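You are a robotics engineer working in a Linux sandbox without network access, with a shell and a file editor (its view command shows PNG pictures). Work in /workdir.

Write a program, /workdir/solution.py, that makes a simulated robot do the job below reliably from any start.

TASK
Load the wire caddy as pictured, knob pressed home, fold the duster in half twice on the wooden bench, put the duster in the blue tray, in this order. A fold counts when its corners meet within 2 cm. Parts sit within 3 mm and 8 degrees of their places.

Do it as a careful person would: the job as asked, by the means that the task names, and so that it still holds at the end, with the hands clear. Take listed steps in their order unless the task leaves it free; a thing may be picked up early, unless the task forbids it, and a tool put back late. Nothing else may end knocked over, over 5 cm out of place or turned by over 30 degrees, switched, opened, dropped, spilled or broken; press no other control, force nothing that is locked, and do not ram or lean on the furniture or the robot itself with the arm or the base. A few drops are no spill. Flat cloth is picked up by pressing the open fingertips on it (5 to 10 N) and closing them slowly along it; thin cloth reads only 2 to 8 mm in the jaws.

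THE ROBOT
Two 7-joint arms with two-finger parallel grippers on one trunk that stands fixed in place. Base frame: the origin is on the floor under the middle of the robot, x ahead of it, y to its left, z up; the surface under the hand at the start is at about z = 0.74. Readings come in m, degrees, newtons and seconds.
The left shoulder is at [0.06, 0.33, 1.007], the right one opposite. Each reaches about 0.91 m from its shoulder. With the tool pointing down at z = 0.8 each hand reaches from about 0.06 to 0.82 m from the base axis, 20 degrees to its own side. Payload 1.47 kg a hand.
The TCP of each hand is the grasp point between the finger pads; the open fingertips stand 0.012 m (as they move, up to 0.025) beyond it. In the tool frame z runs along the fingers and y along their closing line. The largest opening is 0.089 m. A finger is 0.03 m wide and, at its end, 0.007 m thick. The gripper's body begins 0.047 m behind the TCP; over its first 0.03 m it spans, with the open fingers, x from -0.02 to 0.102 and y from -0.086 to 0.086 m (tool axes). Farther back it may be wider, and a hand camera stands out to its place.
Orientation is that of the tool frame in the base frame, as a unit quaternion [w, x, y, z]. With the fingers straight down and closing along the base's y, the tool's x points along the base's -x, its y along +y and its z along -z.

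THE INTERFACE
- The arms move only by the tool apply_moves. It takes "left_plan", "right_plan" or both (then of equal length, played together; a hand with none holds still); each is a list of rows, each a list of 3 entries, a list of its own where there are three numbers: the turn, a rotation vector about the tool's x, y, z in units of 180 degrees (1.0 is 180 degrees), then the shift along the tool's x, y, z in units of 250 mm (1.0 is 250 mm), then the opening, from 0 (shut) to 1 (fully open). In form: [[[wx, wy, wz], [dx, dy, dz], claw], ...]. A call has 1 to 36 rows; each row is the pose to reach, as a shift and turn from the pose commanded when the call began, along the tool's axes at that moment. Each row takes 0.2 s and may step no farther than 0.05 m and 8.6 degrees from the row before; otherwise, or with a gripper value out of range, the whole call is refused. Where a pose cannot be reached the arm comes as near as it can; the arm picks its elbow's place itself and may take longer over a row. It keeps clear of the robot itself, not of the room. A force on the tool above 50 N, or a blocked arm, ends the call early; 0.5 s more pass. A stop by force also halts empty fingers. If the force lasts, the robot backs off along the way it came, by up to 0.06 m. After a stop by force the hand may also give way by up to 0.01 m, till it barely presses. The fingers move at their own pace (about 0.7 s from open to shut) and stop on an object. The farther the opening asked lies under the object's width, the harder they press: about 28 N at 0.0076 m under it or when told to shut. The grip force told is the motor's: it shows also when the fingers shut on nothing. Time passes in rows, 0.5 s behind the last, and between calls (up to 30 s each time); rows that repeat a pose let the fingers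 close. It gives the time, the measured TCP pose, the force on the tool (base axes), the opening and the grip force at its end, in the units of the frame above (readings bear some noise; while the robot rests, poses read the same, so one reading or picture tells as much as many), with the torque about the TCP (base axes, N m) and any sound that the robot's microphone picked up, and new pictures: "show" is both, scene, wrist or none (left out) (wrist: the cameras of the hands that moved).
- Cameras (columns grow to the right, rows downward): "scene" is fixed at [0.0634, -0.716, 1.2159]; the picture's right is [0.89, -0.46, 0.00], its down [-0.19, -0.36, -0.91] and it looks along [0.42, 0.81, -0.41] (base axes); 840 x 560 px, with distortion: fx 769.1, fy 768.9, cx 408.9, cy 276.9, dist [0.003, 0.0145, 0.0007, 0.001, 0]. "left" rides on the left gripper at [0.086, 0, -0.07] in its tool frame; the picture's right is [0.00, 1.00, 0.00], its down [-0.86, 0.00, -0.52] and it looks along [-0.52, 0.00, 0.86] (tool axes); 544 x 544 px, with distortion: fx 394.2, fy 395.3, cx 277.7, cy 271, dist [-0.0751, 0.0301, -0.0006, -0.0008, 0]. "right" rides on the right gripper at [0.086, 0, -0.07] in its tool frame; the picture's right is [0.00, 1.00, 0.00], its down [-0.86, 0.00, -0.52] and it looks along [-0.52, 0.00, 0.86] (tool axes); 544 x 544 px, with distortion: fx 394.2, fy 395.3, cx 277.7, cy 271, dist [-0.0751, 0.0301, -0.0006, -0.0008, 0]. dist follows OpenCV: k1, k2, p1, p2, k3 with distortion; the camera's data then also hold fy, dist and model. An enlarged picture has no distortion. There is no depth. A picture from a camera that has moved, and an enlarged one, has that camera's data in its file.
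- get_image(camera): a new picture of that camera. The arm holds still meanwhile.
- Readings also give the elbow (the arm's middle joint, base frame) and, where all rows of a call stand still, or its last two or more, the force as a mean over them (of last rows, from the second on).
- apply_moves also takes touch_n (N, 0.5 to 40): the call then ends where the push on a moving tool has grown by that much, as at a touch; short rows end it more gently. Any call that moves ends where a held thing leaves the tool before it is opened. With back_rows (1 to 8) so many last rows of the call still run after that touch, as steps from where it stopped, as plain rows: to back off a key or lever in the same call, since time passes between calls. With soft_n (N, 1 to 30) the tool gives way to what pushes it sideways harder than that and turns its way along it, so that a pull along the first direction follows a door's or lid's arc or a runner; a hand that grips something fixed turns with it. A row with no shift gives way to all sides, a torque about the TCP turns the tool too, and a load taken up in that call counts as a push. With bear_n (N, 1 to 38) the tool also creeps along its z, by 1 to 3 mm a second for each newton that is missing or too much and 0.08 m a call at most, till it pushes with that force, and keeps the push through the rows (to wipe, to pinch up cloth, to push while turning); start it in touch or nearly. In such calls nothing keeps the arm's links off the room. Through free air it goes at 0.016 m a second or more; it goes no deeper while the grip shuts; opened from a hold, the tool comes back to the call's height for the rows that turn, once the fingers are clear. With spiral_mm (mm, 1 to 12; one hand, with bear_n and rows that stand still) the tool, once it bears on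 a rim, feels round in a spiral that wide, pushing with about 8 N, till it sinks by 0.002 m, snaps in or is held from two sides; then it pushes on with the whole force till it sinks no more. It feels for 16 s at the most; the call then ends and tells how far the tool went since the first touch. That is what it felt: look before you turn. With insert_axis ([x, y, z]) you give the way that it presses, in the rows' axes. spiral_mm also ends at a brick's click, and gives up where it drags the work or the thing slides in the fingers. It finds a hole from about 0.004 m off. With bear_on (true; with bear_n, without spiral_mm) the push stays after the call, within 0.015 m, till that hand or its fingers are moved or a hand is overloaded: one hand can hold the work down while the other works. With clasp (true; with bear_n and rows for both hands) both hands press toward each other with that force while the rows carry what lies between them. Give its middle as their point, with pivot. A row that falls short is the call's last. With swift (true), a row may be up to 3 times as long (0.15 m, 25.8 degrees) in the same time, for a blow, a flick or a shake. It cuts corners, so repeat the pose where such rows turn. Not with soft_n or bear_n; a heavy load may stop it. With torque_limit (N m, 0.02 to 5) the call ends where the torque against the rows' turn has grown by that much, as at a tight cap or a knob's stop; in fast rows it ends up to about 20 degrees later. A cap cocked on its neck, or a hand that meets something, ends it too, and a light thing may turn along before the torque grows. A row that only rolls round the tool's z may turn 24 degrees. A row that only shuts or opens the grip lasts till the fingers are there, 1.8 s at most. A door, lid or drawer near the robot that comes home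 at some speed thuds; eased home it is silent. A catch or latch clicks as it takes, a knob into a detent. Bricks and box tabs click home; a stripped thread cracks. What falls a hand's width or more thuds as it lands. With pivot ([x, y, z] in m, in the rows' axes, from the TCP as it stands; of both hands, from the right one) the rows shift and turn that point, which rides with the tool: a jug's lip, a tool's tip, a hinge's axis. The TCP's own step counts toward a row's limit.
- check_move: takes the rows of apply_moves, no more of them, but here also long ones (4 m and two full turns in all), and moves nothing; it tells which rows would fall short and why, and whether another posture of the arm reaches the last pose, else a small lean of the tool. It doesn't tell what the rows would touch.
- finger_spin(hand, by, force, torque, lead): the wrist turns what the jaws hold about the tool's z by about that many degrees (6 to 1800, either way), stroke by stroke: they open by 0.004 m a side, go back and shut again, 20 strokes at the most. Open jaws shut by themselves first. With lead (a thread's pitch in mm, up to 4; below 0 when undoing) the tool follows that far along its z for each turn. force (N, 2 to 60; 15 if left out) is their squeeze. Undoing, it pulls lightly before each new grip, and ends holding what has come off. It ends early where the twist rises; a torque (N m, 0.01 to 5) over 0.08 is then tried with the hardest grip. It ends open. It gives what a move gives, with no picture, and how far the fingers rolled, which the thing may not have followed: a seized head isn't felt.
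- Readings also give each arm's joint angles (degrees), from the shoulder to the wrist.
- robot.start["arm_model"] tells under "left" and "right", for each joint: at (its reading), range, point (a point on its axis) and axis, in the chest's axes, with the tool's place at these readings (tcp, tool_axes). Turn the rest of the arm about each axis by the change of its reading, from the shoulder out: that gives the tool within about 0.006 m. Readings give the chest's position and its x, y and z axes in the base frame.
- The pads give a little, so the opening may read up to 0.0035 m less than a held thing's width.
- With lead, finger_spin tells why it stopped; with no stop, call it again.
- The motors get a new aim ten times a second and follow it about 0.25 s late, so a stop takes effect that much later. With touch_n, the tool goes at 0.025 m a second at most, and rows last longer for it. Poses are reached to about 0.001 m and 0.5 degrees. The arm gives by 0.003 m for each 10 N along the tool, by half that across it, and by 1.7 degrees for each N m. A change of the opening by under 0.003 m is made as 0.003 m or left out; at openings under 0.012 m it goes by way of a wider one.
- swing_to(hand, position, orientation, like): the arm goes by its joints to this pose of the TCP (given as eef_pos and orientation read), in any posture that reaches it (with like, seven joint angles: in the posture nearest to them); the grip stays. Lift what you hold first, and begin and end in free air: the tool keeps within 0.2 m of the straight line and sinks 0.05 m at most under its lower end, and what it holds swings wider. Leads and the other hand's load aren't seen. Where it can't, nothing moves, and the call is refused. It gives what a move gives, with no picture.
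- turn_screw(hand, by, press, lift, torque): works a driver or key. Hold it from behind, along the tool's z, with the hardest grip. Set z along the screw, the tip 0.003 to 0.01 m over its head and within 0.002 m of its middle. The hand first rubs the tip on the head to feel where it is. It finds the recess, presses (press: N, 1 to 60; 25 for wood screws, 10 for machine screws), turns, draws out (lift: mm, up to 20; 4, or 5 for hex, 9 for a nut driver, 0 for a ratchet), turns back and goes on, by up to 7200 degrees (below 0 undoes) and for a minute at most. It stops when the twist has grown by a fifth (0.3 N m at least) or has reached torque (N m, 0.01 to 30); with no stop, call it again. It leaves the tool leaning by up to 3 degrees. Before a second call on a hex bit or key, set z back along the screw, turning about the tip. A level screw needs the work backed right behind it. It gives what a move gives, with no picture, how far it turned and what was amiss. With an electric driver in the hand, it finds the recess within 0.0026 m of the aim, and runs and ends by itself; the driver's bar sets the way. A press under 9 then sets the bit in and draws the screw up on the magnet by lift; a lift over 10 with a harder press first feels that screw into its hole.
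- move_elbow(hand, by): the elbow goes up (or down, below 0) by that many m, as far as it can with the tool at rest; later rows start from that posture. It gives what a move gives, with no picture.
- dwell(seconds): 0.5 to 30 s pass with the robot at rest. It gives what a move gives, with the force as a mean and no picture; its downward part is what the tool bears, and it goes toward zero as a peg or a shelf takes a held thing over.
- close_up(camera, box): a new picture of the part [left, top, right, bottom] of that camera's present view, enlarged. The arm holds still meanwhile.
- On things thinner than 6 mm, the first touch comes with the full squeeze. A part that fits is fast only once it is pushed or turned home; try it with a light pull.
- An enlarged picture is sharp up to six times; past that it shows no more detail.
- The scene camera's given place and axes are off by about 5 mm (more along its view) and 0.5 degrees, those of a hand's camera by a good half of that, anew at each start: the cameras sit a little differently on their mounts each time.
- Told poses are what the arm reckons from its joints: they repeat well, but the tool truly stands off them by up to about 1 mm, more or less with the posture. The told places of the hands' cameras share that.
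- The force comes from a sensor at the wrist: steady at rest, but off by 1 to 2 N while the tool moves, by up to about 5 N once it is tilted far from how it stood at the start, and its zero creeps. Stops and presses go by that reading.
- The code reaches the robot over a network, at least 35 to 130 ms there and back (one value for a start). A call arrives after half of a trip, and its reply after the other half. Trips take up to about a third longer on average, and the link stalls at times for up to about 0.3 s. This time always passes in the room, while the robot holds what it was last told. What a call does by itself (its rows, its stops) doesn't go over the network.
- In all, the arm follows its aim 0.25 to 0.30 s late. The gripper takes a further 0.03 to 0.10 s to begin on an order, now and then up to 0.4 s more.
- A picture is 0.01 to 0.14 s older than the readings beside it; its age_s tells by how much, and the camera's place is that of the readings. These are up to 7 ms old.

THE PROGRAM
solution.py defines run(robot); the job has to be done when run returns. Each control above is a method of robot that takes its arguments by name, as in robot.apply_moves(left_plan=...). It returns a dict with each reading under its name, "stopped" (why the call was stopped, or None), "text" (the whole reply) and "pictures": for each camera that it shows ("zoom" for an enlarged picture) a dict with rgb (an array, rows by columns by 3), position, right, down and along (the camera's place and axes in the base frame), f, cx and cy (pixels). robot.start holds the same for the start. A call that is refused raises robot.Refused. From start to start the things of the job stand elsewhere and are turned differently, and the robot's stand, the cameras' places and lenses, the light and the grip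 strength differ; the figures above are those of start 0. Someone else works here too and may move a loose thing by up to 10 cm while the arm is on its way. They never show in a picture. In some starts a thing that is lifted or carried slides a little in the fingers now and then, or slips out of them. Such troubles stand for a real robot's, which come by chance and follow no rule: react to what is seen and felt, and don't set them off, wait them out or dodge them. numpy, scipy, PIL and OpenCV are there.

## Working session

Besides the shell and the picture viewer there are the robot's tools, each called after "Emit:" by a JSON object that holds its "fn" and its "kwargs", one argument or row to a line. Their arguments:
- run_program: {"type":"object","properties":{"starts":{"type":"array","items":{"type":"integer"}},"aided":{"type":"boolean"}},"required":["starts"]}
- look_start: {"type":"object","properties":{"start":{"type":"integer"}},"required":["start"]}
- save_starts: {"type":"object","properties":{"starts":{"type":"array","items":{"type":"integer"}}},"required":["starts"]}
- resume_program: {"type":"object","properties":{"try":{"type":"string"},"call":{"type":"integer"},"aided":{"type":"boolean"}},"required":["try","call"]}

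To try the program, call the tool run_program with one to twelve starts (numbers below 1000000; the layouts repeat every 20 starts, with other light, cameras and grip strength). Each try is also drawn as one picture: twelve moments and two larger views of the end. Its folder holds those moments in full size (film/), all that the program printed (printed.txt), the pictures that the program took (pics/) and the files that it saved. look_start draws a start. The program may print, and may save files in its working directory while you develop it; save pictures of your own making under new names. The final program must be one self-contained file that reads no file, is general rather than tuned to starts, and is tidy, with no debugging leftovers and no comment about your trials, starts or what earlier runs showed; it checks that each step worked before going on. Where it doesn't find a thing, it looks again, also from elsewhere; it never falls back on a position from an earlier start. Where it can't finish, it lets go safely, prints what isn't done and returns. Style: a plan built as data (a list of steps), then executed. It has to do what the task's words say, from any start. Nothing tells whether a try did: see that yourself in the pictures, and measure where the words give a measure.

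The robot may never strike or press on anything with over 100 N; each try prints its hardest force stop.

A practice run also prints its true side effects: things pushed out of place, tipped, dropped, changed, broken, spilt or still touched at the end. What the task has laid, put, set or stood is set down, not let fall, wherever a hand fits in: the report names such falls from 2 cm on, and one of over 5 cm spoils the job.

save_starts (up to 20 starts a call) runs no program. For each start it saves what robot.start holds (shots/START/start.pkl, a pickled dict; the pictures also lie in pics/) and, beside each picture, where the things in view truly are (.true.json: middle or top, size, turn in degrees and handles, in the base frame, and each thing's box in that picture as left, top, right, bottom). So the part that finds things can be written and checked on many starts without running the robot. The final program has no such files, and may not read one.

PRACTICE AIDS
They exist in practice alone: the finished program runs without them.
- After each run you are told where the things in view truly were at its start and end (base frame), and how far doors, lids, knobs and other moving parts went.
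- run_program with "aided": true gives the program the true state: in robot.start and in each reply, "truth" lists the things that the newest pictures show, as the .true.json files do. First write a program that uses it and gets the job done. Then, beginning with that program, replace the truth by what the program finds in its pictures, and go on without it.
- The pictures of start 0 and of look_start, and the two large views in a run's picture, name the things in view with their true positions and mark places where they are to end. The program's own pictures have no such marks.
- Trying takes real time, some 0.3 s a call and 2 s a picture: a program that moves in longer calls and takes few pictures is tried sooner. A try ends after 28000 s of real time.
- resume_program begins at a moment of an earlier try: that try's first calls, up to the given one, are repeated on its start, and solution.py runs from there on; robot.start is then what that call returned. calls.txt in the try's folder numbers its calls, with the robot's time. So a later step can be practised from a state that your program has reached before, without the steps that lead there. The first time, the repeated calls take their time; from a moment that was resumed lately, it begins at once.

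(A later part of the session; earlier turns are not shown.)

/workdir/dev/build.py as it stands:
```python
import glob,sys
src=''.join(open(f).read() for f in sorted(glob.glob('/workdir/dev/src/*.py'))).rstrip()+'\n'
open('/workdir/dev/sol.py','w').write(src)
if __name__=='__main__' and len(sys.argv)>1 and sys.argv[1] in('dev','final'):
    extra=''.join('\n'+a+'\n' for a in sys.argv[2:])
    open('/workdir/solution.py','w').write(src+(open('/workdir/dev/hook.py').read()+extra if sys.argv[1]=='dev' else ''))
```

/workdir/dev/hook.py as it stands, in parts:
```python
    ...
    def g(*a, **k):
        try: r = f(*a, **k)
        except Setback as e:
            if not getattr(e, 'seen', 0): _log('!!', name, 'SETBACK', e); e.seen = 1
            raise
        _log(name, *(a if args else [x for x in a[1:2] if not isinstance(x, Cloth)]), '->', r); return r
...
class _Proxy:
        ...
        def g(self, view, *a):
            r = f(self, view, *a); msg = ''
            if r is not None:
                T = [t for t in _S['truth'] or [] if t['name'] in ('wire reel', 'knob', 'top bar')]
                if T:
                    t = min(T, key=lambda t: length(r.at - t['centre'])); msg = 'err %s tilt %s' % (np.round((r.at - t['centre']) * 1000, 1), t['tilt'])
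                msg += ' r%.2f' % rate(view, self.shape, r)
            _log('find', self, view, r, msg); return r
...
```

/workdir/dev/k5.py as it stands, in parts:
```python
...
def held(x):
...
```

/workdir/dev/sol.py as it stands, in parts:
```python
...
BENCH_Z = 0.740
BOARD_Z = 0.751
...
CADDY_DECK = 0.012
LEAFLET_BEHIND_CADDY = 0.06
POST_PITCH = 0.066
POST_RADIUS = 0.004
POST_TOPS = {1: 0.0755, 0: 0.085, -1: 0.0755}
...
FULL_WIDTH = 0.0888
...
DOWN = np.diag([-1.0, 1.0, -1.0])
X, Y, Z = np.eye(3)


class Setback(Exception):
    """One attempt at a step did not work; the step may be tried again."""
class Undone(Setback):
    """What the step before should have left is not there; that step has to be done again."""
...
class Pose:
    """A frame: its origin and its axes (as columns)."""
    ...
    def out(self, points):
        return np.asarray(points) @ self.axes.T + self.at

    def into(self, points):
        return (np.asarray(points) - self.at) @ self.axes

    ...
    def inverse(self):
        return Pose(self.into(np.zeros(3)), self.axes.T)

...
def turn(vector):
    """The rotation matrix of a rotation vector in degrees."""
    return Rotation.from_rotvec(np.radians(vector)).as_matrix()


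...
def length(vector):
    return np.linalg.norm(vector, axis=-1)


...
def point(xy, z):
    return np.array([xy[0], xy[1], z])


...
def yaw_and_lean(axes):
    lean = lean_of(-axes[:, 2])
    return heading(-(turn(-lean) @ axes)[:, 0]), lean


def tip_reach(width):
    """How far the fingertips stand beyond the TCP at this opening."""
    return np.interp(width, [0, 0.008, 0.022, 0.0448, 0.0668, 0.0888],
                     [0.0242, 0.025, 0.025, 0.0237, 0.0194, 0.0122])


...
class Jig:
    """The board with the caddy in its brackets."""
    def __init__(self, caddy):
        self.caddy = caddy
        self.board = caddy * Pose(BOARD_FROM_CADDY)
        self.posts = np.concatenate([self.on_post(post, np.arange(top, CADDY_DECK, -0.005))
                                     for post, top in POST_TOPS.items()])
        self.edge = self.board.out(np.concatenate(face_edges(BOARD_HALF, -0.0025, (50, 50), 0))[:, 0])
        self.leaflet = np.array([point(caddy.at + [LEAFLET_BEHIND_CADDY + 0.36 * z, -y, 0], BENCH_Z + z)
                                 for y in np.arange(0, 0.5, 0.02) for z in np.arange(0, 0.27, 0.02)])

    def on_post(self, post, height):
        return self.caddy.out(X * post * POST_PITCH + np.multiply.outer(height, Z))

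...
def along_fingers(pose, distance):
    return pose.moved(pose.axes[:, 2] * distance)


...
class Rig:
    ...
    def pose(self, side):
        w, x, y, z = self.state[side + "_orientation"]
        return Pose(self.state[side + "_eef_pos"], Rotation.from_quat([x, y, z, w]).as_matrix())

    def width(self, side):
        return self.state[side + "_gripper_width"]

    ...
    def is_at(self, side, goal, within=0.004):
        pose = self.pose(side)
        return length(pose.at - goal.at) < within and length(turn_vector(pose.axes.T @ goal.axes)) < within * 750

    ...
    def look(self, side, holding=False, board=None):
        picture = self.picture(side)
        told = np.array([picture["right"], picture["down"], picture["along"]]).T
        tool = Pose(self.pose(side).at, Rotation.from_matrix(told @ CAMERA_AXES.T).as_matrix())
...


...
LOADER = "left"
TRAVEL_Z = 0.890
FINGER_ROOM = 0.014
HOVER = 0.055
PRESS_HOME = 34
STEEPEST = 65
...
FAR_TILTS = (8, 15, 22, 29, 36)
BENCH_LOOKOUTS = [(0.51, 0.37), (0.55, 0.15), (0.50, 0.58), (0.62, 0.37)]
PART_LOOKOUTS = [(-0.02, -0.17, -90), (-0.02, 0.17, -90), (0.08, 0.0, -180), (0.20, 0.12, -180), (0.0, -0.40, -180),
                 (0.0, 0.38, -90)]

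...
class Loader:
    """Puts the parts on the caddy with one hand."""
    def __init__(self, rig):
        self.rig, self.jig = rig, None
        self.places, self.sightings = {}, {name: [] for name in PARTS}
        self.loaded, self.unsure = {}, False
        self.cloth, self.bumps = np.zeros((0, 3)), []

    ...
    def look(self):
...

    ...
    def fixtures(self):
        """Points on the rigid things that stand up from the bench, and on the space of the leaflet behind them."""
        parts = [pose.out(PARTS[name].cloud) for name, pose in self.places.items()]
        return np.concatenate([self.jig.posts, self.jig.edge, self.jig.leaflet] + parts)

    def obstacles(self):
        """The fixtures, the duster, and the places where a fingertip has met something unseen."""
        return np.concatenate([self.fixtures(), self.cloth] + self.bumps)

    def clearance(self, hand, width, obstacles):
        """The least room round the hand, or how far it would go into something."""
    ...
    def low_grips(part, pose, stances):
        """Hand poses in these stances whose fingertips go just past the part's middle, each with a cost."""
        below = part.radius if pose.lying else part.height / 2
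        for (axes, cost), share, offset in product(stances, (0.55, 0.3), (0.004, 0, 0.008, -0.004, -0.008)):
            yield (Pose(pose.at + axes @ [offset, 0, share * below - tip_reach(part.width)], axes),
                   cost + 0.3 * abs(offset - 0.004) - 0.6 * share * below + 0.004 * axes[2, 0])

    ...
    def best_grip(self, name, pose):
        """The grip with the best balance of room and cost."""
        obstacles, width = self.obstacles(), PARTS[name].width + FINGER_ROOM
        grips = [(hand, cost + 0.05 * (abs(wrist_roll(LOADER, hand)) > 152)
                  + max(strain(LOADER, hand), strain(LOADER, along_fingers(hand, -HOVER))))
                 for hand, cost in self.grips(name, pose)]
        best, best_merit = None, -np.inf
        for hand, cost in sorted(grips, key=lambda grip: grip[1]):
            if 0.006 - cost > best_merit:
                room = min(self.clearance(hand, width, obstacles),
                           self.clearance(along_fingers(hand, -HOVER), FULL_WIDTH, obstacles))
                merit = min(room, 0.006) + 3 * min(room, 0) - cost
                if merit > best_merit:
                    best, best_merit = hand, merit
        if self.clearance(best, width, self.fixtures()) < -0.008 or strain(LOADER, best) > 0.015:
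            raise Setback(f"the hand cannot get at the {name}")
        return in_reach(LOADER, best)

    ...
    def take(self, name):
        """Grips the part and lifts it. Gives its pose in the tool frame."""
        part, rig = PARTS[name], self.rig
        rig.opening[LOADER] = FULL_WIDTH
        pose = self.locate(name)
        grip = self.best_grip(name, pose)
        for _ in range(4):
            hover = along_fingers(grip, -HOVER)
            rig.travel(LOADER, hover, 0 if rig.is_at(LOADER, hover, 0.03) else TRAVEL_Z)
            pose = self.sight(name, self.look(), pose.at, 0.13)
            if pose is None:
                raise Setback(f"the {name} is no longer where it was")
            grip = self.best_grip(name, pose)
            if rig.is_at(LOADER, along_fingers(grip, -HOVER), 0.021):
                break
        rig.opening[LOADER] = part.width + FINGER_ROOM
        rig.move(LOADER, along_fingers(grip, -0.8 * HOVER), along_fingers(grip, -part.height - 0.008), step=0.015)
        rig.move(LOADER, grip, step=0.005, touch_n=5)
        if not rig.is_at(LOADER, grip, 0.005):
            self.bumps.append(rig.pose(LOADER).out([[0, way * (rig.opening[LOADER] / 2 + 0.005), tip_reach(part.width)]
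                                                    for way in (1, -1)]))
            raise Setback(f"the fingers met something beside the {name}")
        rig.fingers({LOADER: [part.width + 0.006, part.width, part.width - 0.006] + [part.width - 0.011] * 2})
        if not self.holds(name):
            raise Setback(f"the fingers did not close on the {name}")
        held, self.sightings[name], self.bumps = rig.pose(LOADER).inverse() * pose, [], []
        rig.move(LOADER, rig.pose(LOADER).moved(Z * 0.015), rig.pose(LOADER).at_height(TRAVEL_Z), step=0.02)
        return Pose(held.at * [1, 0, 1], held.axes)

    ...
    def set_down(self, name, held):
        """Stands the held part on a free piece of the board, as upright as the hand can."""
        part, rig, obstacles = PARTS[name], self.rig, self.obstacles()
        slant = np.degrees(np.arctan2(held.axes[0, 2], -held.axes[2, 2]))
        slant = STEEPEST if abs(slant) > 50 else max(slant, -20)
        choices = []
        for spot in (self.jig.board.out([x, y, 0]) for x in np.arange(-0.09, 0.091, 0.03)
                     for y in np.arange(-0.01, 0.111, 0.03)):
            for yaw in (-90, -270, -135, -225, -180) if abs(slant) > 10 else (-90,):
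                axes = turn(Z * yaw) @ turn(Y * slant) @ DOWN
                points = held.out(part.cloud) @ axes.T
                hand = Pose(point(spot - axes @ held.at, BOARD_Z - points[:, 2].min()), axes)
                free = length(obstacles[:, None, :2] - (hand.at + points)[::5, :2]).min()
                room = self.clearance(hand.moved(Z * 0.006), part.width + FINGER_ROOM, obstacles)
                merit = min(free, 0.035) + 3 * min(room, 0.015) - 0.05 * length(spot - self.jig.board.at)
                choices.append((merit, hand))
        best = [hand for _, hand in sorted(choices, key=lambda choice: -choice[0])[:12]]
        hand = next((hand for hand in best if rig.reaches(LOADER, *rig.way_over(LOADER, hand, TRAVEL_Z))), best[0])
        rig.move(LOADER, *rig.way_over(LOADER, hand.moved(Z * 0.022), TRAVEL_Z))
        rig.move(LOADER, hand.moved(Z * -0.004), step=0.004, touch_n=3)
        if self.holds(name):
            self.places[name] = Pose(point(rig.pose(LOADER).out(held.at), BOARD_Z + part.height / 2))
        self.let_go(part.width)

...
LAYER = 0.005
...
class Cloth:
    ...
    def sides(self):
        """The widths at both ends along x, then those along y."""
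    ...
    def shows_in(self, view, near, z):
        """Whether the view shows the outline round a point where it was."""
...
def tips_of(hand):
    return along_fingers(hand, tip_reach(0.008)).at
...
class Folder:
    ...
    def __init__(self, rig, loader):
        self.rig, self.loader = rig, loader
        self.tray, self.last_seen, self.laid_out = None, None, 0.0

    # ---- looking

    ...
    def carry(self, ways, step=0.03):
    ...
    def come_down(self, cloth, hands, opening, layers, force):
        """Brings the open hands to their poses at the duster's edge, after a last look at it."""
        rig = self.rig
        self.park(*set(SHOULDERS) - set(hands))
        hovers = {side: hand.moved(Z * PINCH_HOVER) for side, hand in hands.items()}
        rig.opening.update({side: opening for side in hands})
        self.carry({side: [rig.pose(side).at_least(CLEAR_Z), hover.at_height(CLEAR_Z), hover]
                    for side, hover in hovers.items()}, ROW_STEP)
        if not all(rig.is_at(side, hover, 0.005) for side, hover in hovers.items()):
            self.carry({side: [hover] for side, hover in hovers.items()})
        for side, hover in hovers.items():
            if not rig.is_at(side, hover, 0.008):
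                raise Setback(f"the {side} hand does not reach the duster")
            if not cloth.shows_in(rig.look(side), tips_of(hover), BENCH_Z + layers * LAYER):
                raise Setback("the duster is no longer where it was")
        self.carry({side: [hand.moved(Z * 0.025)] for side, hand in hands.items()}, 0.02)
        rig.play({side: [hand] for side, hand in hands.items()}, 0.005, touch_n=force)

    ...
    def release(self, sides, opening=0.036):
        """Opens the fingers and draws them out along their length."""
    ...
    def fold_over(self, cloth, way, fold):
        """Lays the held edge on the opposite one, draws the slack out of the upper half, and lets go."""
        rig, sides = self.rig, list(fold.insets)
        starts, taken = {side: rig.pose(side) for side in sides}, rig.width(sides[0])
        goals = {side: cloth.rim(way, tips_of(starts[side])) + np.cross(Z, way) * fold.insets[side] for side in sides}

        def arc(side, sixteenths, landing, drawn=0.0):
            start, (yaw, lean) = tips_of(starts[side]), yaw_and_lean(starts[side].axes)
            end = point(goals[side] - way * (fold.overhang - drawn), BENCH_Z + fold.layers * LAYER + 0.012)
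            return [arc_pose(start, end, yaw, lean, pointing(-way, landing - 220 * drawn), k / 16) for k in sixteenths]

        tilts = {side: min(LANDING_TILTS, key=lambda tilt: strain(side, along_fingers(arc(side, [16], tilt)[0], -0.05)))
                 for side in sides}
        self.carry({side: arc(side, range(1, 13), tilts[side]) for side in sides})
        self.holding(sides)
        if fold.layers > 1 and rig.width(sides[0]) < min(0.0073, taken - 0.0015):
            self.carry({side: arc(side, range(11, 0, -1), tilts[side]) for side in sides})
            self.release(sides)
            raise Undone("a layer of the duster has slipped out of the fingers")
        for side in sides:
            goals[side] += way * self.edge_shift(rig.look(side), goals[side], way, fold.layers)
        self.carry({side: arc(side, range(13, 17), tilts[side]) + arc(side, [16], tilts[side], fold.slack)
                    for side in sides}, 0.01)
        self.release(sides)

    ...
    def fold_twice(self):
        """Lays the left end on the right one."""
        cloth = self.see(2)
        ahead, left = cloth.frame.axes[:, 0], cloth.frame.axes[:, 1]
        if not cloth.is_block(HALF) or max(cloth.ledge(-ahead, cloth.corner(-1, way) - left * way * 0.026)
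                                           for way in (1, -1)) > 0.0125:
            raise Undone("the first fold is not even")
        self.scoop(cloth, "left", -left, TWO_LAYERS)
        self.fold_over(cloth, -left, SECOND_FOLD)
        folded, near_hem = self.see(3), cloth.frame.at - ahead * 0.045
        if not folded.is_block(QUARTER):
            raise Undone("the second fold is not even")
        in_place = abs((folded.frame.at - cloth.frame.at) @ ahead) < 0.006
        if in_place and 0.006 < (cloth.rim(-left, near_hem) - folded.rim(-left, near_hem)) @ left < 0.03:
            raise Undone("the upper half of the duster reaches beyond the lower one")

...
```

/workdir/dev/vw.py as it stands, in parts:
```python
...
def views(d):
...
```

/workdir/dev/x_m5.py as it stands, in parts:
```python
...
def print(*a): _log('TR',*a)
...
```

View /workdir/tmp/a.png

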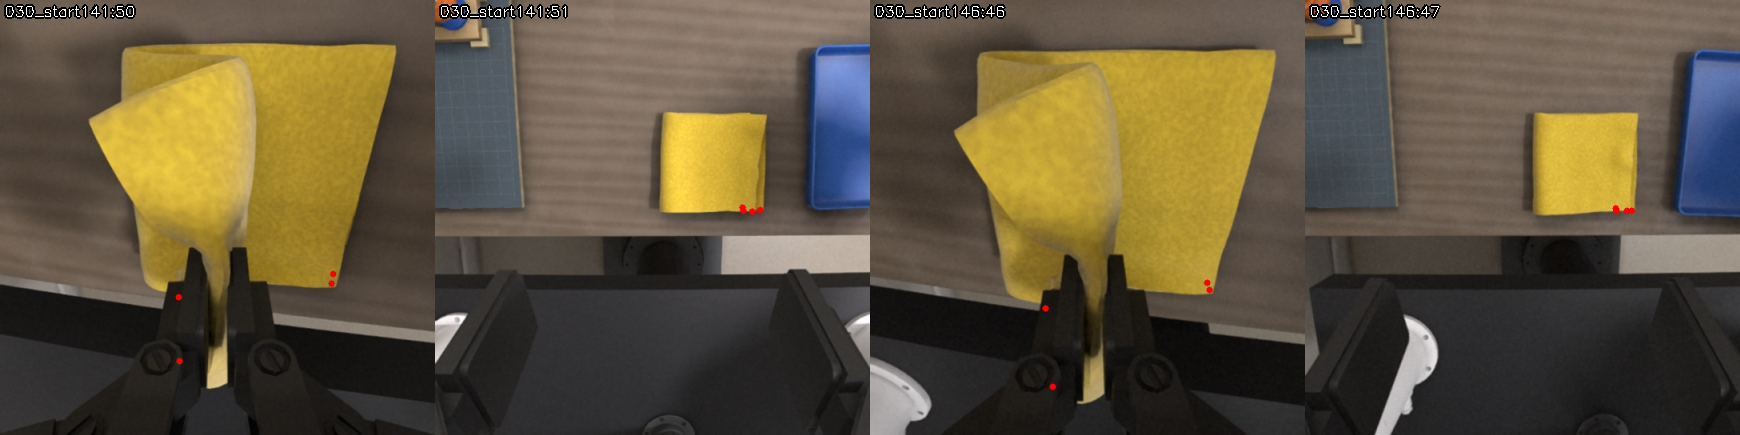

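```bash
cd /workdir/dev; python3 - <<'E'
import re
def sub(f,a,b):
    s=open('src/'+f).read(); assert s.count(a)==1,(f,a,s.count(a)); open('src/'+f,'w').write(s.replace(a,b))
import glob
def where(a):
    return [f[4:] for f in glob.glob('src/*.py') if a in open(f).read()][0]
def rep(a,b): sub(where(a),a,b)

# wall
rep("LEAFLET_BEHIND_CADDY = 0.06\n","LEAFLET_BEHIND_CADDY = 0.06\nBENCH_END_FROM_BOARD = 0.39\n")
rep("""                                 for y in np.arange(0, 0.5, 0.02) for z in np.arange(0, 0.27, 0.02)])
""","""                                 for y in np.arange(0, 0.5, 0.02) for z in np.arange(0, 0.27, 0.02)])
        self.wall = np.array([point(self.board.at + [x, BENCH_END_FROM_BOARD, 0], BENCH_Z + z)
                              for x in np.arange(-0.3, 0.5, 0.02) for z in np.arange(0, 0.37, 0.02)])
""")
rep('''        """Points on the rigid things that stand up from the bench, and on the space of the leaflet behind them."""''',
    '''        """Points on the rigid things that stand up from the bench, on the leaflet's space and on the side wall."""''')
rep("self.jig.edge, self.jig.leaflet] + parts)","self.jig.edge, self.jig.leaflet, self.jig.wall] + parts)")
rep("BENCH_LOOKOUTS = [(0.51, 0.37), (0.55, 0.15), (0.50, 0.58), (0.62, 0.37)]","BENCH_LOOKOUTS = [(0.51, 0.37), (0.55, 0.15), (0.62, 0.37), (0.48, 0.45)]")
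rep("""(0.20, 0.12, -180), (0.0, -0.40, -180),
                 (0.0, 0.38, -90)]""","""(0.20, 0.12, -180), (0.0, -0.40, -180)]""")

# grips
rep("FINGER_ROOM = 0.014\n","FINGER_ROOM = 0.014\nAMPLE_ROOM, TIGHT_ROOM = 0.006, 0.0025\n")
rep("""        \"\"\"The fixtures, the duster, and the places where a fingertip has met something unseen.\"\"\"
        return np.concatenate([self.fixtures(), self.cloth] + self.bumps)""","""        return np.concatenate([self.fixtures(), self.cloth])""")
rep("self.cloth, self.bumps = np.zeros((0, 3)), []","self.cloth, self.bumps = NOWHERE, NOWHERE")
rep("X, Y, Z = np.eye(3)\n","X, Y, Z = np.eye(3)\nNOWHERE = np.zeros((0, 3))\n")
rep("product(stances, (0.55, 0.3), (0.004, 0, 0.008, -0.004, -0.008)):","product(stances, (0.55, 0.3), np.arange(-0.011, 0.0101, 0.003)):")
rep('''        """The grip with the best balance of room and cost."""''','''        """The grip with the best balance of room and cost; it shuns places where a finger has met something unseen."""''')
rep("""            if 0.006 - cost > best_merit:
                room = min(self.clearance(hand, width, obstacles),
                           self.clearance(along_fingers(hand, -HOVER), FULL_WIDTH, obstacles))
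                merit = min(room, 0.006) + 3 * min(room, 0) - cost
""","""            if AMPLE_ROOM - cost > best_merit:
                room = min(self.clearance(hand, width, obstacles), max(self.clearance(hand, width, self.bumps), 0),
                           self.clearance(along_fingers(hand, -HOVER), FULL_WIDTH, obstacles))
                merit = min(room, AMPLE_ROOM) + 3 * min(room - TIGHT_ROOM, 0) - cost
""")
rep("""        if not rig.is_at(LOADER, grip, 0.005):
            self.bumps.append(rig.pose(LOADER).out([[0, way * (rig.opening[LOADER] / 2 + 0.005), tip_reach(part.width)]
                                                    for way in (1, -1)]))
""","""        past_middle = tip_reach(part.width) - rig.pose(LOADER).into(pose.at)[2]
        if not rig.is_at(LOADER, grip, 0.005) or pose.lying and past_middle < 0.0015:
            tips = [[0, way * (rig.opening[LOADER] / 2 + 0.005), tip_reach(part.width)] for way in (1, -1)]
            self.bumps = np.concatenate([self.bumps, rig.pose(LOADER).out(tips)])
""")
rep("rig.pose(LOADER).inverse() * pose, [], []","rig.pose(LOADER).inverse() * pose, [], NOWHERE")
rep('''        """Stands the held part on a free piece of the board, as upright as the hand can."""''',
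    '''        """Stands the held part on a free piece of the board; a knob held the wrong way round for that is laid there."""''')
rep("""        slant = STEEPEST if abs(slant) > 50 else max(slant, -20)
""","""        if name == "knob" and held.lying and held.axes[0, 2] < 0.5:
            slant = 0
        slant = STEEPEST if abs(slant) > 50 else max(slant, -20)
""")

# folding
rep("        self.tray, self.last_seen, self.laid_out = None, None, 0.0\n","        self.tray, self.last_seen, self.laid_out = None, None, 0.0\n        self.doubted, self.laid_back = np.zeros(3), False\n")
rep("""        for side, hover in hovers.items():
            if not rig.is_at(side, hover, 0.008):
                raise Setback(f"the {side} hand does not reach the duster")
            if not cloth.shows_in(rig.look(side), tips_of(hover), BENCH_Z + layers * LAYER):
                raise Setback("the duster is no longer where it was")
""","""        confirmed, self.doubted = length(cloth.frame.at - self.doubted) < 0.005, np.zeros(3)
        for side, hover in hovers.items():
            if not rig.is_at(side, hover, 0.008):
                raise Setback(f"the {side} hand does not reach the duster")
            if not confirmed and not cloth.shows_in(rig.look(side), tips_of(hover), BENCH_Z + layers * LAYER):
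                self.doubted = cloth.frame.at
                raise Setback("the duster is no longer where it was")
""")
rep("""        if fold.layers > 1 and rig.width(sides[0]) < min(0.0073, taken - 0.0015):
            self.carry({side: arc(side, range(11, 0, -1), tilts[side]) for side in sides})
            self.release(sides)
            raise Undone("a layer of the duster has slipped out of the fingers")
""","""        if fold.layers > 1 and not self.laid_back and rig.width(sides[0]) < min(0.0067, taken - 0.0021):
            self.laid_back = True
            self.carry({side: arc(side, range(11, 0, -1), tilts[side]) for side in sides})
            self.release(sides)
            raise Setback("the duster has slid in the fingers")
""")
rep("if in_place and 0.006 < (cloth.rim","if in_place and 0.011 < (cloth.rim")
E
python3 build.py; awk 'length>120' sol.py; cat > a3.py <<'E'
from vw import *
import time
V=views('049_start423')
class R: pass
L=Loader(R()); L.jig=Jig(Pose([0.6455,0.395,BOARD_Z],turn(Z*90)))
for at in ([0.3825,0.4333,0.750],[0.381,0.433,0.750],[0.3833,0.4335,0.7504]):
  for ax in (-90,90):
    p=Pose(at,turn(Y*ax)); t=time.time(); g=L.best_grip('knob',p)
    print(ax,np.round(g.at*1000,1),np.round(yaw_and_lean(g.axes)[0]),np.round(yaw_and_lean(g.axes)[1]),'room %.1f'%(1000*L.clearance(g,0.034,L.obstacles())),np.round(g.into(p.at)*1000,1),'%.2fs'%(time.time()-t))
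E
python3 a3.py
```

```text
-90 [376.9 433.3 771.7] 180.0 [ 0. 15. -0.] room 5.1 [11.  -0.  19.5] 0.14s
90 [376.9 433.3 771.7] -180.0 [-0. 15.  0.] room 5.1 [11.   0.  19.5] 0.13s
-90 [375.4 433.  771.7] 180.0 [ 0. 15. -0.] room 6.6 [11.  -0.  19.5] 0.10s
90 [375.4 433.  771.7] -180.0 [-0. 15.  0.] room 6.6 [11.   0.  19.5] 0.09s
-90 [377.7 433.5 772.1] 180.0 [ 0. 15. -0.] room 4.4 [11.  -0.  19.5] 0.14s
90 [377.7 433.5 772.1] -180.0 [-0. 15.  0.] room 4.4 [11.   0.  19.5] 0.10s
```

```bash
cd /workdir/dev; python3 build.py dev "$(cat x_res.py)" "PLAN=[Step('pretend','loader','pretend',(7,),1)]+[s._replace(attempts=3) for s in PLAN[8:10]]"; sed -n 121,131p ../runs/048_start423/calls.txt | tr '\n' ';'
```

```text
121 203.0 s apply_moves;122 204.2 s apply_moves;123 204.2 s get_image;124 208.3 s apply_moves;125 210.3 s apply_moves;126 212.8 s apply_moves;127 214.0 s apply_moves;128 215.5 s apply_moves;129 215.6 s get_image;130 219.3 s apply_moves;131 219.3 s get_image;
```

Emit:
{"fn": "resume_program", "kwargs": {
  "try": "048_start423",
  "call": 129,
  "aided": true
}}

```text
start 423: the program ran to its end; ended at 313 s after 54 calls; force stops 0; side effects: none; picture: runs/050_start423/film.png
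truly, at the start (base frame, m): wire reel middle [0.463, 0.492, 0.763], turned 175.0 degrees; wire reel middle [0.508, 0.311, 0.763], turned -90.0 degrees; wire reel middle [0.379, 0.515, 0.759], turned 121.0 degrees; wire reel middle [0.508, 0.395, 0.763], turned -90.0 degrees; wire reel middle [0.432, 0.283, 0.763], turned -178.0 degrees; wire reel middle [0.381, 0.372, 0.76], turned 90.0 degrees; top bar middle [0.569, 0.417, 0.758], turned -90.0 degrees; knob middle [0.381, 0.433, 0.75], turned -89.0 degrees; duster middle [0.56, 0.101, 0.758], its own corners [[0.5, 0.115, 0.743], [0.542, 0.033, 0.743], [0.653, 0.019, 0.743], [0.581, 0.25, 0.746]], 44% lying open; wooden bench top [0.745, 0.115, 0.74], turned -90.0 degrees; blue tray top [0.481, -0.267, 0.744], turned -93.0 degrees; wire caddy board middle [0.54, 0.395, 0.748], turned -90.0 degrees; red plug middle [0.619, 0.576, 0.746], turned -1.0 degrees; wire caddy middle [0.645, 0.395, 0.793], turned -90.0 degrees; red plug middle [0.661, 0.576, 0.746], turned -179.0 degrees; red lead middle [0.64, 0.658, 0.743]
truly, at the end (base frame, m): wire reel middle [0.646, 0.462, 0.775], turned 175.0 degrees; wire reel middle [0.646, 0.396, 0.775], turned -50.0 degrees; wire reel middle [0.645, 0.33, 0.775], turned -162.0 degrees; wire reel middle [0.645, 0.461, 0.799], turned -90.0 degrees; wire reel middle [0.645, 0.396, 0.799], turned -178.0 degrees; wire reel middle [0.646, 0.33, 0.799], turned 171.0 degrees; top bar middle [0.646, 0.396, 0.818], turned -90.0 degrees; knob middle [0.646, 0.395, 0.834], turned 64.0 degrees; duster middle [0.56, 0.101, 0.758], its own corners [[0.5, 0.115, 0.743], [0.542, 0.033, 0.743], [0.653, 0.019, 0.743], [0.581, 0.25, 0.746]], 44% lying open; wooden bench top [0.745,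 0.115, 0.74], turned -90.0 degrees; blue tray top [0.481, -0.267, 0.744], turned -93.0 degrees; wire caddy middle [0.646, 0.395, 0.793], turned -90.0 degrees; wire caddy board middle [0.54, 0.395, 0.748], turned -90.0 degrees; red plug middle [0.661, 0.576, 0.746], turned -179.0 degrees; red plug middle [0.619, 0.576, 0.746], turned -1.0 degrees; red lead middle [0.64, 0.658, 0.743]
The caddy is loaded, and the duster lies folded in the tray.
```

```bash
cd /workdir; cut -c1-200 runs/050_start423/log.txt | grep -v "SWING\|find_mount"
```

```text
 218.2 === STEP pretend real 58
 219.4    mv l <510.1 384.7 1128.2 y-90 l23.3,0.4> F[0.7, 0.6, -0.2] w88.8 J-3,-4,8,97,-22,88  
 220.5    mv l <520.2 401.9 1067.6 y-90 l23.3,-0.0> F[0.9, 0.2, -0.1] w88.8 J-4,-3,7,107,-23,78  
 220.5 find purple V5 <381.4 434.0 750.1 y173 l3.9,-87.7> err [0.4 1.  0.1] tilt 90 r0.46
 223.4    mv l <645.8 394.7 871.6 y-90 l0.2,-0.1> F[-0.4, 0.5, 0.5] w88.8 J-10,28,5,95,-3,56  
 223.4 caddy (645.5 395.0 751.0 h90.0 l0.0,0.0) [[0.645 0.395 0.793]]
 223.4 === STEP knob on the middle post real 72
 223.4 best_grip knob -> <375.9 433.7 771.8 y-177 l-0.7,15.0>
 228.2    mv l <390.5 435.1 824.7 y-178 l-0.7,15.0> F[-0.5, 0.6, -0.1] w88.8 J-22,1,6,139,-4,54  
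 228.2 find purple V7 <382.9 433.6 750.1 y12 l-3.6,81.4> err [1.9 0.6 0.1] tilt 90 r0.41
 228.2 best_grip knob -> <377.3 433.4 771.8 y-177 l-0.7,15.0>
 230.8    mv l <383.5 432.8 795.6 y-177 l-0.9,14.8> F[-0.3, 0.3, 0.0] w34.4 J-22,4,6,142,-4,48  
 232.4    mv l <377.0 433.6 771.5 y-177 l-0.7,15.2> F[-0.2, 0.6, 0.3] w34.4 J-22,7,5,143,-6,44 {'touch_n': 5} 
 234.6    fg l <377.3 434.2 772.3 y-177 l-0.7,15.2> F[-1.3, -0.2, 2.8] w19.2 J-22,7,5,143,-6,44  
 236.6    mv l <377.0 432.9 889.0 y-177 l-0.7,15.2> F[-0.5, 0.9, -0.3] w19.2 J-21,-8,5,137,-2,65  
 236.6 take knob -> (11.2 0.0 20.0 h157.8 l0.0,-66.3)
 236.6 reaches  left <550.5 383.8 890.0 y-90 l0.0,0.0> <550.5 383.8 783.5 y-90 l0.0,0.0> -> True
 240.5    mv l <550.7 383.7 805.9 y-90 l-0.0,-0.3> F[0.0, 0.0, 0.4] w19.2 J-18,18,12,123,-6,38  
 242.6    mv l <550.6 384.2 783.4 y-90 l0.2,-0.0> F[0.0, 0.7, 0.4] w19.2 J-17,21,11,123,-7,36 {'touch_n': 3} stopped in row 7 (left hand): the force on the tool changed by as much as was asked; the c
 244.2    fg l <550.4 384.2 783.3 y-90 l0.2,-0.0> F[-0.1, 0.6, 0.2] w34.4 J-17,21,11,123,-7,36  
 246.0    mv l <550.2 384.1 889.6 y-90 l0.2,-0.0> F[-0.2, 0.3, -0.1] w34.4 J-18,9,12,118,-2,51  
 246.0 set_down knob -> None
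 246.0 best_grip knob -> <550.6 395.4 779.5 y-90 l0.0,0.0>
 247.2    mv l <551.0 396.1 835.3 y-90 l-0.2,0.1> F[0.2, 0.2, 0.4] w88.8 J-18,15,11,121,-4,44  
 247.2 find purple V8 <551.3 398.9 762.0 y179 l-89.4,0.1> err [0.3 0.9 1. ] tilt 90 r0.71
 247.2 best_grip knob -> <551.3 389.9 779.8 y90 l15.0,-0.0>
 253.9    mv l <551.1 374.9 832.3 y90 l15.1,0.2> F[0.3, 0.0, 0.4] w88.8 J-24,17,26,121,-31,47  
 253.9 find purple V9 <551.5 397.5 760.6 y161 l-89.0,0.4> err [ 0.5 -0.5 -0.4] tilt 90 r0.68
 253.9 best_grip knob -> <551.5 393.5 780.1 y90 l0.0,0.0>
 256.3    mv l <552.3 393.8 804.4 y90 l0.1,0.1> F[-0.2, 0.2, 0.3] w33.6 J-35,21,28,121,-15,40  
 257.8    mv l <550.6 393.0 780.7 y90 l0.1,0.1> F[0.1, 0.5, 0.0] w33.6 J-33,24,27,122,-17,37 {'touch_n': 5} 
 259.6    fg l <550.6 393.0 780.7 y90 l0.1,0.1> F[0.2, 0.7, 0.3] w19.2 J-33,24,27,122,-17,37  
 261.4    mv l <550.3 392.9 889.8 y90 l0.1,0.1> F[-0.7, 0.5, -0.7] w19.2 J-37,11,31,118,-7,52  
 261.4 take knob -> (-4.5 -0.0 20.2 h-89.6 l-0.2,89.0)
 261.4 reaches  left <538.9 383.4 890.0 y-135 l46.0,-46.0> <538.9 383.4 775.6 y-135 l46.0,-46.0> -> True
 267.9    mv l <539.8 383.7 797.7 y-135 l45.8,-46.5> F[2.3, 0.5, 0.6] w19.2 J-22,23,34,142,-118,66  
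 270.1    mv l <538.6 383.5 775.3 y-135 l46.1,-45.9> F[1.8, 0.2, 1.2] w19.2 J-21,27,32,141,-119,69 {'touch_n': 3} stopped in row 7 (left hand): the force on the tool changed by as much as was asked; t
 271.9    fg l <538.5 383.5 775.3 y-135 l46.1,-46.0> F[1.9, 0.6, 0.5] w34.4 J-21,27,32,141,-119,69  
 273.9    mv l <519.6 365.0 889.6 y-135 l46.2,-45.9> F[2.4, 0.8, 0.4] w34.4 J-23,0,37,148,-102,53  
 273.9 set_down knob -> None
 273.9 best_grip knob -> <550.2 395.1 779.5 y-90 l0.0,0.0>
 277.1    mv l <550.4 394.9 834.2 y-90 l-0.2,0.2> F[0.2, 0.4, 0.0] w88.8 J-29,16,22,121,-8,44  
 277.1 find purple V10 (547.1 393.4 761.2 h0.4 l-2.3,2.3) err [0.1 1.4 2.2] tilt 0 r0.68
 277.1 best_grip knob -> <547.1 393.4 781.2 y-90 l0.0,0.0>
 279.3    mv l <546.6 392.8 806.8 y-90 l0.2,-0.2> F[0.2, 0.3, 0.2] w34.0 J-30,19,23,123,-12,39  
 281.1    mv l <546.8 393.7 780.6 y-90 l-0.2,0.1> F[-0.2, 0.7, 0.4] w34.0 J-29,22,22,123,-13,36 {'touch_n': 5} 
 283.2    fg l <547.4 393.0 780.6 y-90 l-0.2,0.1> F[-0.2, 0.4, 0.3] w19.6 J-29,22,22,123,-13,36  
 285.0    mv l <547.5 393.6 890.3 y-90 l-0.2,0.1> F[-0.3, 0.1, 0.3] w19.6 J-31,10,24,118,-5,52  
 285.0 take knob -> <0.5 -0.0 19.4 y-90 l2.2,-2.1>
 286.4    mv l <645.1 394.1 885.6 y-90 l1.9,-2.2> F[-0.4, 0.2, 0.1] w19.6 J-25,27,24,97,-15,56  
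 286.4 measure_hold knob -> <-1.6 -0.0 22.2 y-90 l0.3,1.1>
 300.4    mv l <645.4 396.9 873.3 y-90 l-0.9,-0.6> F[-0.2, 0.7, -0.4] w19.6 J-26,29,24,95,-12,57  
 302.0    mv l <645.5 396.8 856.1 y-90 l-0.9,-0.6> F[-0.5, 0.9, 0.9] w19.6 J-26,31,23,96,-13,55 {'touch_n': 7} stopped in row 4 (left hand): the force on the tool changed by as much as was asked; the 
 302.0 lower_onto knob -> True
 303.6    fg l <645.3 396.7 855.9 y-90 l-0.9,-0.6> F[-0.4, 0.7, 0.2] w34.0 J-26,31,23,96,-13,55  
 304.8    mv l <645.2 396.8 890.3 y-90 l-0.9,-0.6> F[-0.2, 0.1, -0.2] w34.0 J-26,28,24,94,-11,59  
 304.8 put_on knob -> True
 306.1    mv l <644.8 395.2 889.7 y-90 l-0.1,0.4> F[-0.2, 0.5, -0.2] w88.8 J-25,29,23,93,-12,60  
 306.1 rise_over knob -> 0.002443
 306.1 load knob -> None
 306.1 === STEP knob pressed home real 258
 307.6    mv l <646.2 394.8 886.8 y-90 l0.1,-0.1> F[-0.5, 0.5, 0.5] w0.0 J-25,29,23,93,-12,59  
 310.8    mv l <646.7 395.1 866.1 y-90 l0.2,-0.6> F[-8.6, 0.0, 23.3] w0.0 J-24,30,22,95,-13,56 {'touch_n': 34}  heard:snap
 310.8      OFF left <645.5 395.0 850.2 y-90 l0.0,0.0> [-24.8 30.3 22.3 95.4 -13.5 56.4 92] 
 311.7    mv l <643.4 395.4 884.8 y-90 l-0.1,0.6> F[-0.5, 0.8, -0.1] w0.0 J-24,28,22,93,-12,60  
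 311.7      OFF left <645.5 395.0 902.2 y-90 l0.0,0.0> [-24.6 28.9 22.3 93.8 -12.1 60.3 91.6] 
 312.7    mv l <646.5 395.9 891.6 y-90 l-0.2,-0.2> F[-0.6, 1.5, -0.2] w88.8 J-24,28,22,93,-11,60  
 312.7 rise_over knob -> 0.0004555
 312.7 press_knob 0 -> None
 312.7 === END real 279
```

```bash
cd /workdir/dev; python3 build.py dev "$(cat x_res.py)" "PLAN=[Step('pretend','loader','pretend',(8,),1)]+PLAN[12:]"
```

```text
(no output)
```

Emit:
{"fn": "resume_program", "kwargs": {
  "try": "048_start416",
  "call": 168,
  "aided": true
}}

```text
start 416: the program ran to its end; ended at 387 s after 52 calls; force stops 0; side effects: none; picture: runs/051_start416/film.png
truly, at the start (base frame, m): wire reel middle [0.413, 0.399, 0.763], turned 27.0 degrees; wire reel middle [0.408, 0.211, 0.763], turned -90.0 degrees; wire reel middle [0.296, 0.421, 0.763], turned 31.0 degrees; wire reel middle [0.408, 0.295, 0.763], turned -90.0 degrees; wire reel middle [0.299, 0.178, 0.763], turned 180.0 degrees; wire reel middle [0.304, 0.275, 0.763], turned 57.0 degrees; top bar middle [0.469, 0.317, 0.758], turned -90.0 degrees; knob middle [0.469, 0.187, 0.759], turned -90.0 degrees; duster middle [0.46, 0.001, 0.758], its own corners [[0.4, 0.015, 0.743], [0.442, -0.067, 0.743], [0.554, -0.081, 0.743], [0.481, 0.15, 0.746]], 44% lying open; wooden bench top [0.645, 0.015, 0.74], turned -90.0 degrees; blue tray top [0.405, -0.377, 0.744], turned -90.0 degrees; wire caddy leaflet middle [0.717, 0.007, 0.873], turned -91.0 degrees; wire caddy board middle [0.44, 0.295, 0.748], turned -90.0 degrees; red plug middle [0.519, 0.476, 0.746], turned -1.0 degrees; wire caddy middle [0.545, 0.295, 0.793], turned -90.0 degrees; red plug middle [0.561, 0.476, 0.746], turned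 -179.0 degrees
truly, at the end (base frame, m): wire reel middle [0.545, 0.361, 0.775], turned -3.0 degrees; wire reel middle [0.545, 0.295, 0.775], turned -26.0 degrees; wire reel middle [0.546, 0.229, 0.775], turned 30.0 degrees; wire reel middle [0.546, 0.36, 0.799], turned -90.0 degrees; wire reel middle [0.545, 0.295, 0.799], turned 180.0 degrees; wire reel middle [0.546, 0.23, 0.799], turned 56.0 degrees; top bar middle [0.546, 0.295, 0.818], turned -90.0 degrees; knob middle [0.546, 0.295, 0.834], turned -89.0 degrees; duster middle [0.412, -0.378, 0.756], its own corners [[0.343, -0.429, 0.767], [0.352, -0.442, 0.747], [0.345, -0.44, 0.752], [0.348, -0.444, 0.761]], 27% lying open; wooden bench top [0.645, 0.015, 0.74], turned -90.0 degrees; blue tray top [0.405, -0.377, 0.744], turned -90.0 degrees; blue tray middle [0.405, -0.377, 0.752], turned -90.0 degrees; red plug middle [0.519, 0.476, 0.746], turned -1.0 degrees; wire caddy board middle [0.44, 0.295, 0.748], turned -90.0 degrees; red plug middle [0.561, 0.476, 0.746], turned -179.0 degrees; red lead middle [0.54, 0.558, 0.743]
The caddy is loaded, and the duster lies folded in the tray.
```

```bash
cd /workdir; awk '/STEP duster folded twice/,/END/' runs/051_start416/log.txt | cut -c1-180 | head -50
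```

```text
 314.9 === STEP duster folded twice real 642
 319.3    mv l <329.3 471.0 1018.6 y-150 l0.1,-0.1> F[0.1, 0.0, -0.1] w88.8 J-8,-36,-14,139,-8,75  
 320.9    mv r <344.4 -344.8 1095.5 y-180 l-0.2,-21.7> F[0.0, -0.1, 0.0] w88.8 J15,-58,-10,145,-12,71  
 320.9   V7 right TRUE [[286, 84, 747], [293, -182, 747], [284, -177, 754], [287, 73, 753]] 0.5 0.763
 320.9 find_tray [0.4005, -0.345] -> (412.5 -381.0 744.0 h0.0 l0.0,0.0)
 323.1    mv r <329.8 -470.7 1019.5 y170 l0.3,0.3> F[0.1, -0.1, 0.1] w88.8 J9,-39,-27,138,-17,79  
 326.3    mv l <362.5 -49.6 1099.3 y180 l-0.3,-21.3> F[-0.2, -0.3, -0.4] w88.8 J4,-14,48,109,-6,66  
 326.3      OFF left <362.8 -50.0 1096.2 y-180 l0.0,-21.2> [4.4 -14 48.7 109.9 -6.9 66.4 55.5] 
 326.3   V8 left TRUE [[286, 84, 747], [293, -182, 747], [284, -177, 754], [287, 73, 753]] 0.5 0.763
 326.3 see 2 -> Cloth (352.1 -47.0 0.0 h0.0 l0.0,0.0) size [141. 272.] sides [134. 137. 271. 267.] area 0.0360 cr 0.000
 326.3 is_block Cloth (352.1 -47.0 0.0 h0.0 l0.0,0.0) size [141. 272.] sides [134. 137. 271. 267.] area 0.0360 cr 0.000 [0.138 0.27] -> True
 329.5    mv l <338.7 72.1 827.5 y180 l-7.0,0.2> F[0.8, -0.5, 0.1] w48.9 J10,-6,31,149,16,31  
 329.5   V9 left TRUE [[286, 84, 747], [293, -182, 747], [284, -177, 754], [287, 73, 753]] 0.5 0.763
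 329.5 shows_in V9 -> True
 330.7    mv l <340.2 71.9 791.5 y180 l-7.2,0.0> F[0.2, -0.1, -0.3] w48.9 J9,1,31,151,12,23  
 332.3    mv l <340.4 71.7 766.8 y-180 l-7.3,-0.1> F[0.5, 0.1, 1.4] w48.9 J10,6,29,151,6,17 {'touch_n': 12} 
 332.3 come_down -> None
 333.5    fg l <340.7 71.5 766.5 y-180 l-7.1,-0.0> F[-1.2, 0.8, 6.7] w49.1 J10,7,29,151,6,17 {'bear_n': 7} 
 337.6    fg l <340.2 63.0 766.9 y180 l-27.9,0.0> F[-0.2, 5.6, 10.6] w9.9 J-21,13,62,152,69,10  
 337.6 scoop -> None
 340.6    mv l <339.7 -118.4 839.8 y-180 l9.4,0.1> F[0.1, 0.1, 0.2] w8.8 J21,33,45,102,-30,65  
 340.6   V10 left TRUE [[291, -94, 828], [292, -180, 747], [283, -174, 754], [291, -121, 844]] 0.25 0.844
 340.6 edge_shift [0.3402, -0.1824, 0.0] -0.0015
 343.3    mv l <340.1 -147.8 785.2 y180 l21.7,-0.3> F[0.5, -0.7, 0.7] w8.8 J37,51,38,80,-36,81  
 344.9    fg l <340.2 -147.5 785.2 y180 l21.8,-0.3> F[0.6, -0.6, -0.1] w35.6 J37,51,38,80,-36,81  
 347.1    mv l <340.1 -166.5 900.5 y180 l21.7,-0.3> F[0.3, -0.1, -0.4] w35.6 J41,46,38,67,-32,96  
 347.1 fold_over -> None
 349.0    mv l <297.2 -47.4 1095.9 y180 l-0.0,-21.1> F[0.1, -0.7, 0.2] w88.8 J17,-20,41,115,-4,68  
 349.0   V11 left TRUE [[284, -168, 764], [292, -180, 745], [283, -174, 749], [287, -180, 758]] 0.24 0.773
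 349.0 see 3 -> Cloth (351.2 -112.9 0.0 h0.7 l0.0,0.0) size [139. 139.] sides [137. 139. 132. 137.] area 0.0186 cr 0.000
 349.0 is_block Cloth (351.2 -112.9 0.0 h0.7 l0.0,0.0) size [139. 139.] sides [137. 139. 132. 137.] area 0.0186 cr 0.000 [0.135 0.137] -> True
 349.0 fold_twice -> None
 349.0 === STEP duster in the tray real 741
 349.0   V12 left TRUE [[284, -168, 764], [292, -180, 745], [283, -174, 749], [287, -180, 758]] 0.24 0.773
 349.0 see 3 -> Cloth (350.2 -113.8 0.0 h0.0 l0.0,0.0) size [140. 138.] sides [139. 138. 133. 137.] area 0.0187 cr 0.000
 349.0 is_block Cloth (350.2 -113.8 0.0 h0.0 l0.0,0.0) size [140. 138.] sides [139. 138. 133. 137.] area 0.0187 cr 0.000 [0.135 0.137] -> True
 353.6    mv l <330.4 469.8 1019.9 y-150 l-0.1,-0.0> F[0.2, 0.0, -0.1] w88.8 J1,-37,-22,138,-13,77  
 355.0    mv r <357.2 -380.7 1096.3 y-180 l0.0,-21.2> F[0.1, -0.2, -0.3] w88.8 J13,-55,-15,142,-14,70  
 355.0   V13 right TRUE [[284, -168, 764], [292, -180, 745], [283, -174, 749], [287, -180, 758]] 0.24 0.773
 355.0 find_tray [0.4125, -0.381] -> (412.5 -381.0 744.0 h0.0 l0.0,0.0)
 358.8    mv r <342.7 -167.3 827.4 y-180 l10.6,0.4> F[0.3, 0.1, -0.3] w58.0 J33,-15,-8,160,14,31  
 358.8   V14 right TRUE [[284, -168, 764], [292, -180, 745], [283, -174, 749], [287, -180, 758]] 0.24 0.773
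 358.8 shows_in V14 -> True
 360.0    mv r <342.0 -167.7 792.1 y180 l11.0,-0.1> F[0.2, 0.0, 0.0] w58.0 J37,-8,-9,161,21,22  
 361.6    mv r <343.1 -167.5 768.9 y-180 l10.4,-0.2> F[-0.3, -0.7, 2.4] w58.0 J39,-2,-10,161,28,18 {'touch_n': 12} 
 361.6 come_down -> None
 362.8    fg r <342.9 -167.0 766.8 y-180 l10.4,-0.2> F[-2.0, -1.1, 8.7] w58.8 J39,-1,-10,161,30,17 {'bear_n': 8} 
 368.4    fg r <342.8 -156.2 767.2 y-180 l36.0,-0.2> F[0.3, -1.8, 6.3] w12.5 J35,1,-16,158,79,35  
 368.4 scoop -> None
 370.4    mv r <342.4 -115.7 905.2 y-180 l35.9,0.2> F[0.2, 0.3, -0.6] w11.6 J30,-25,-8,158,47,41  
```

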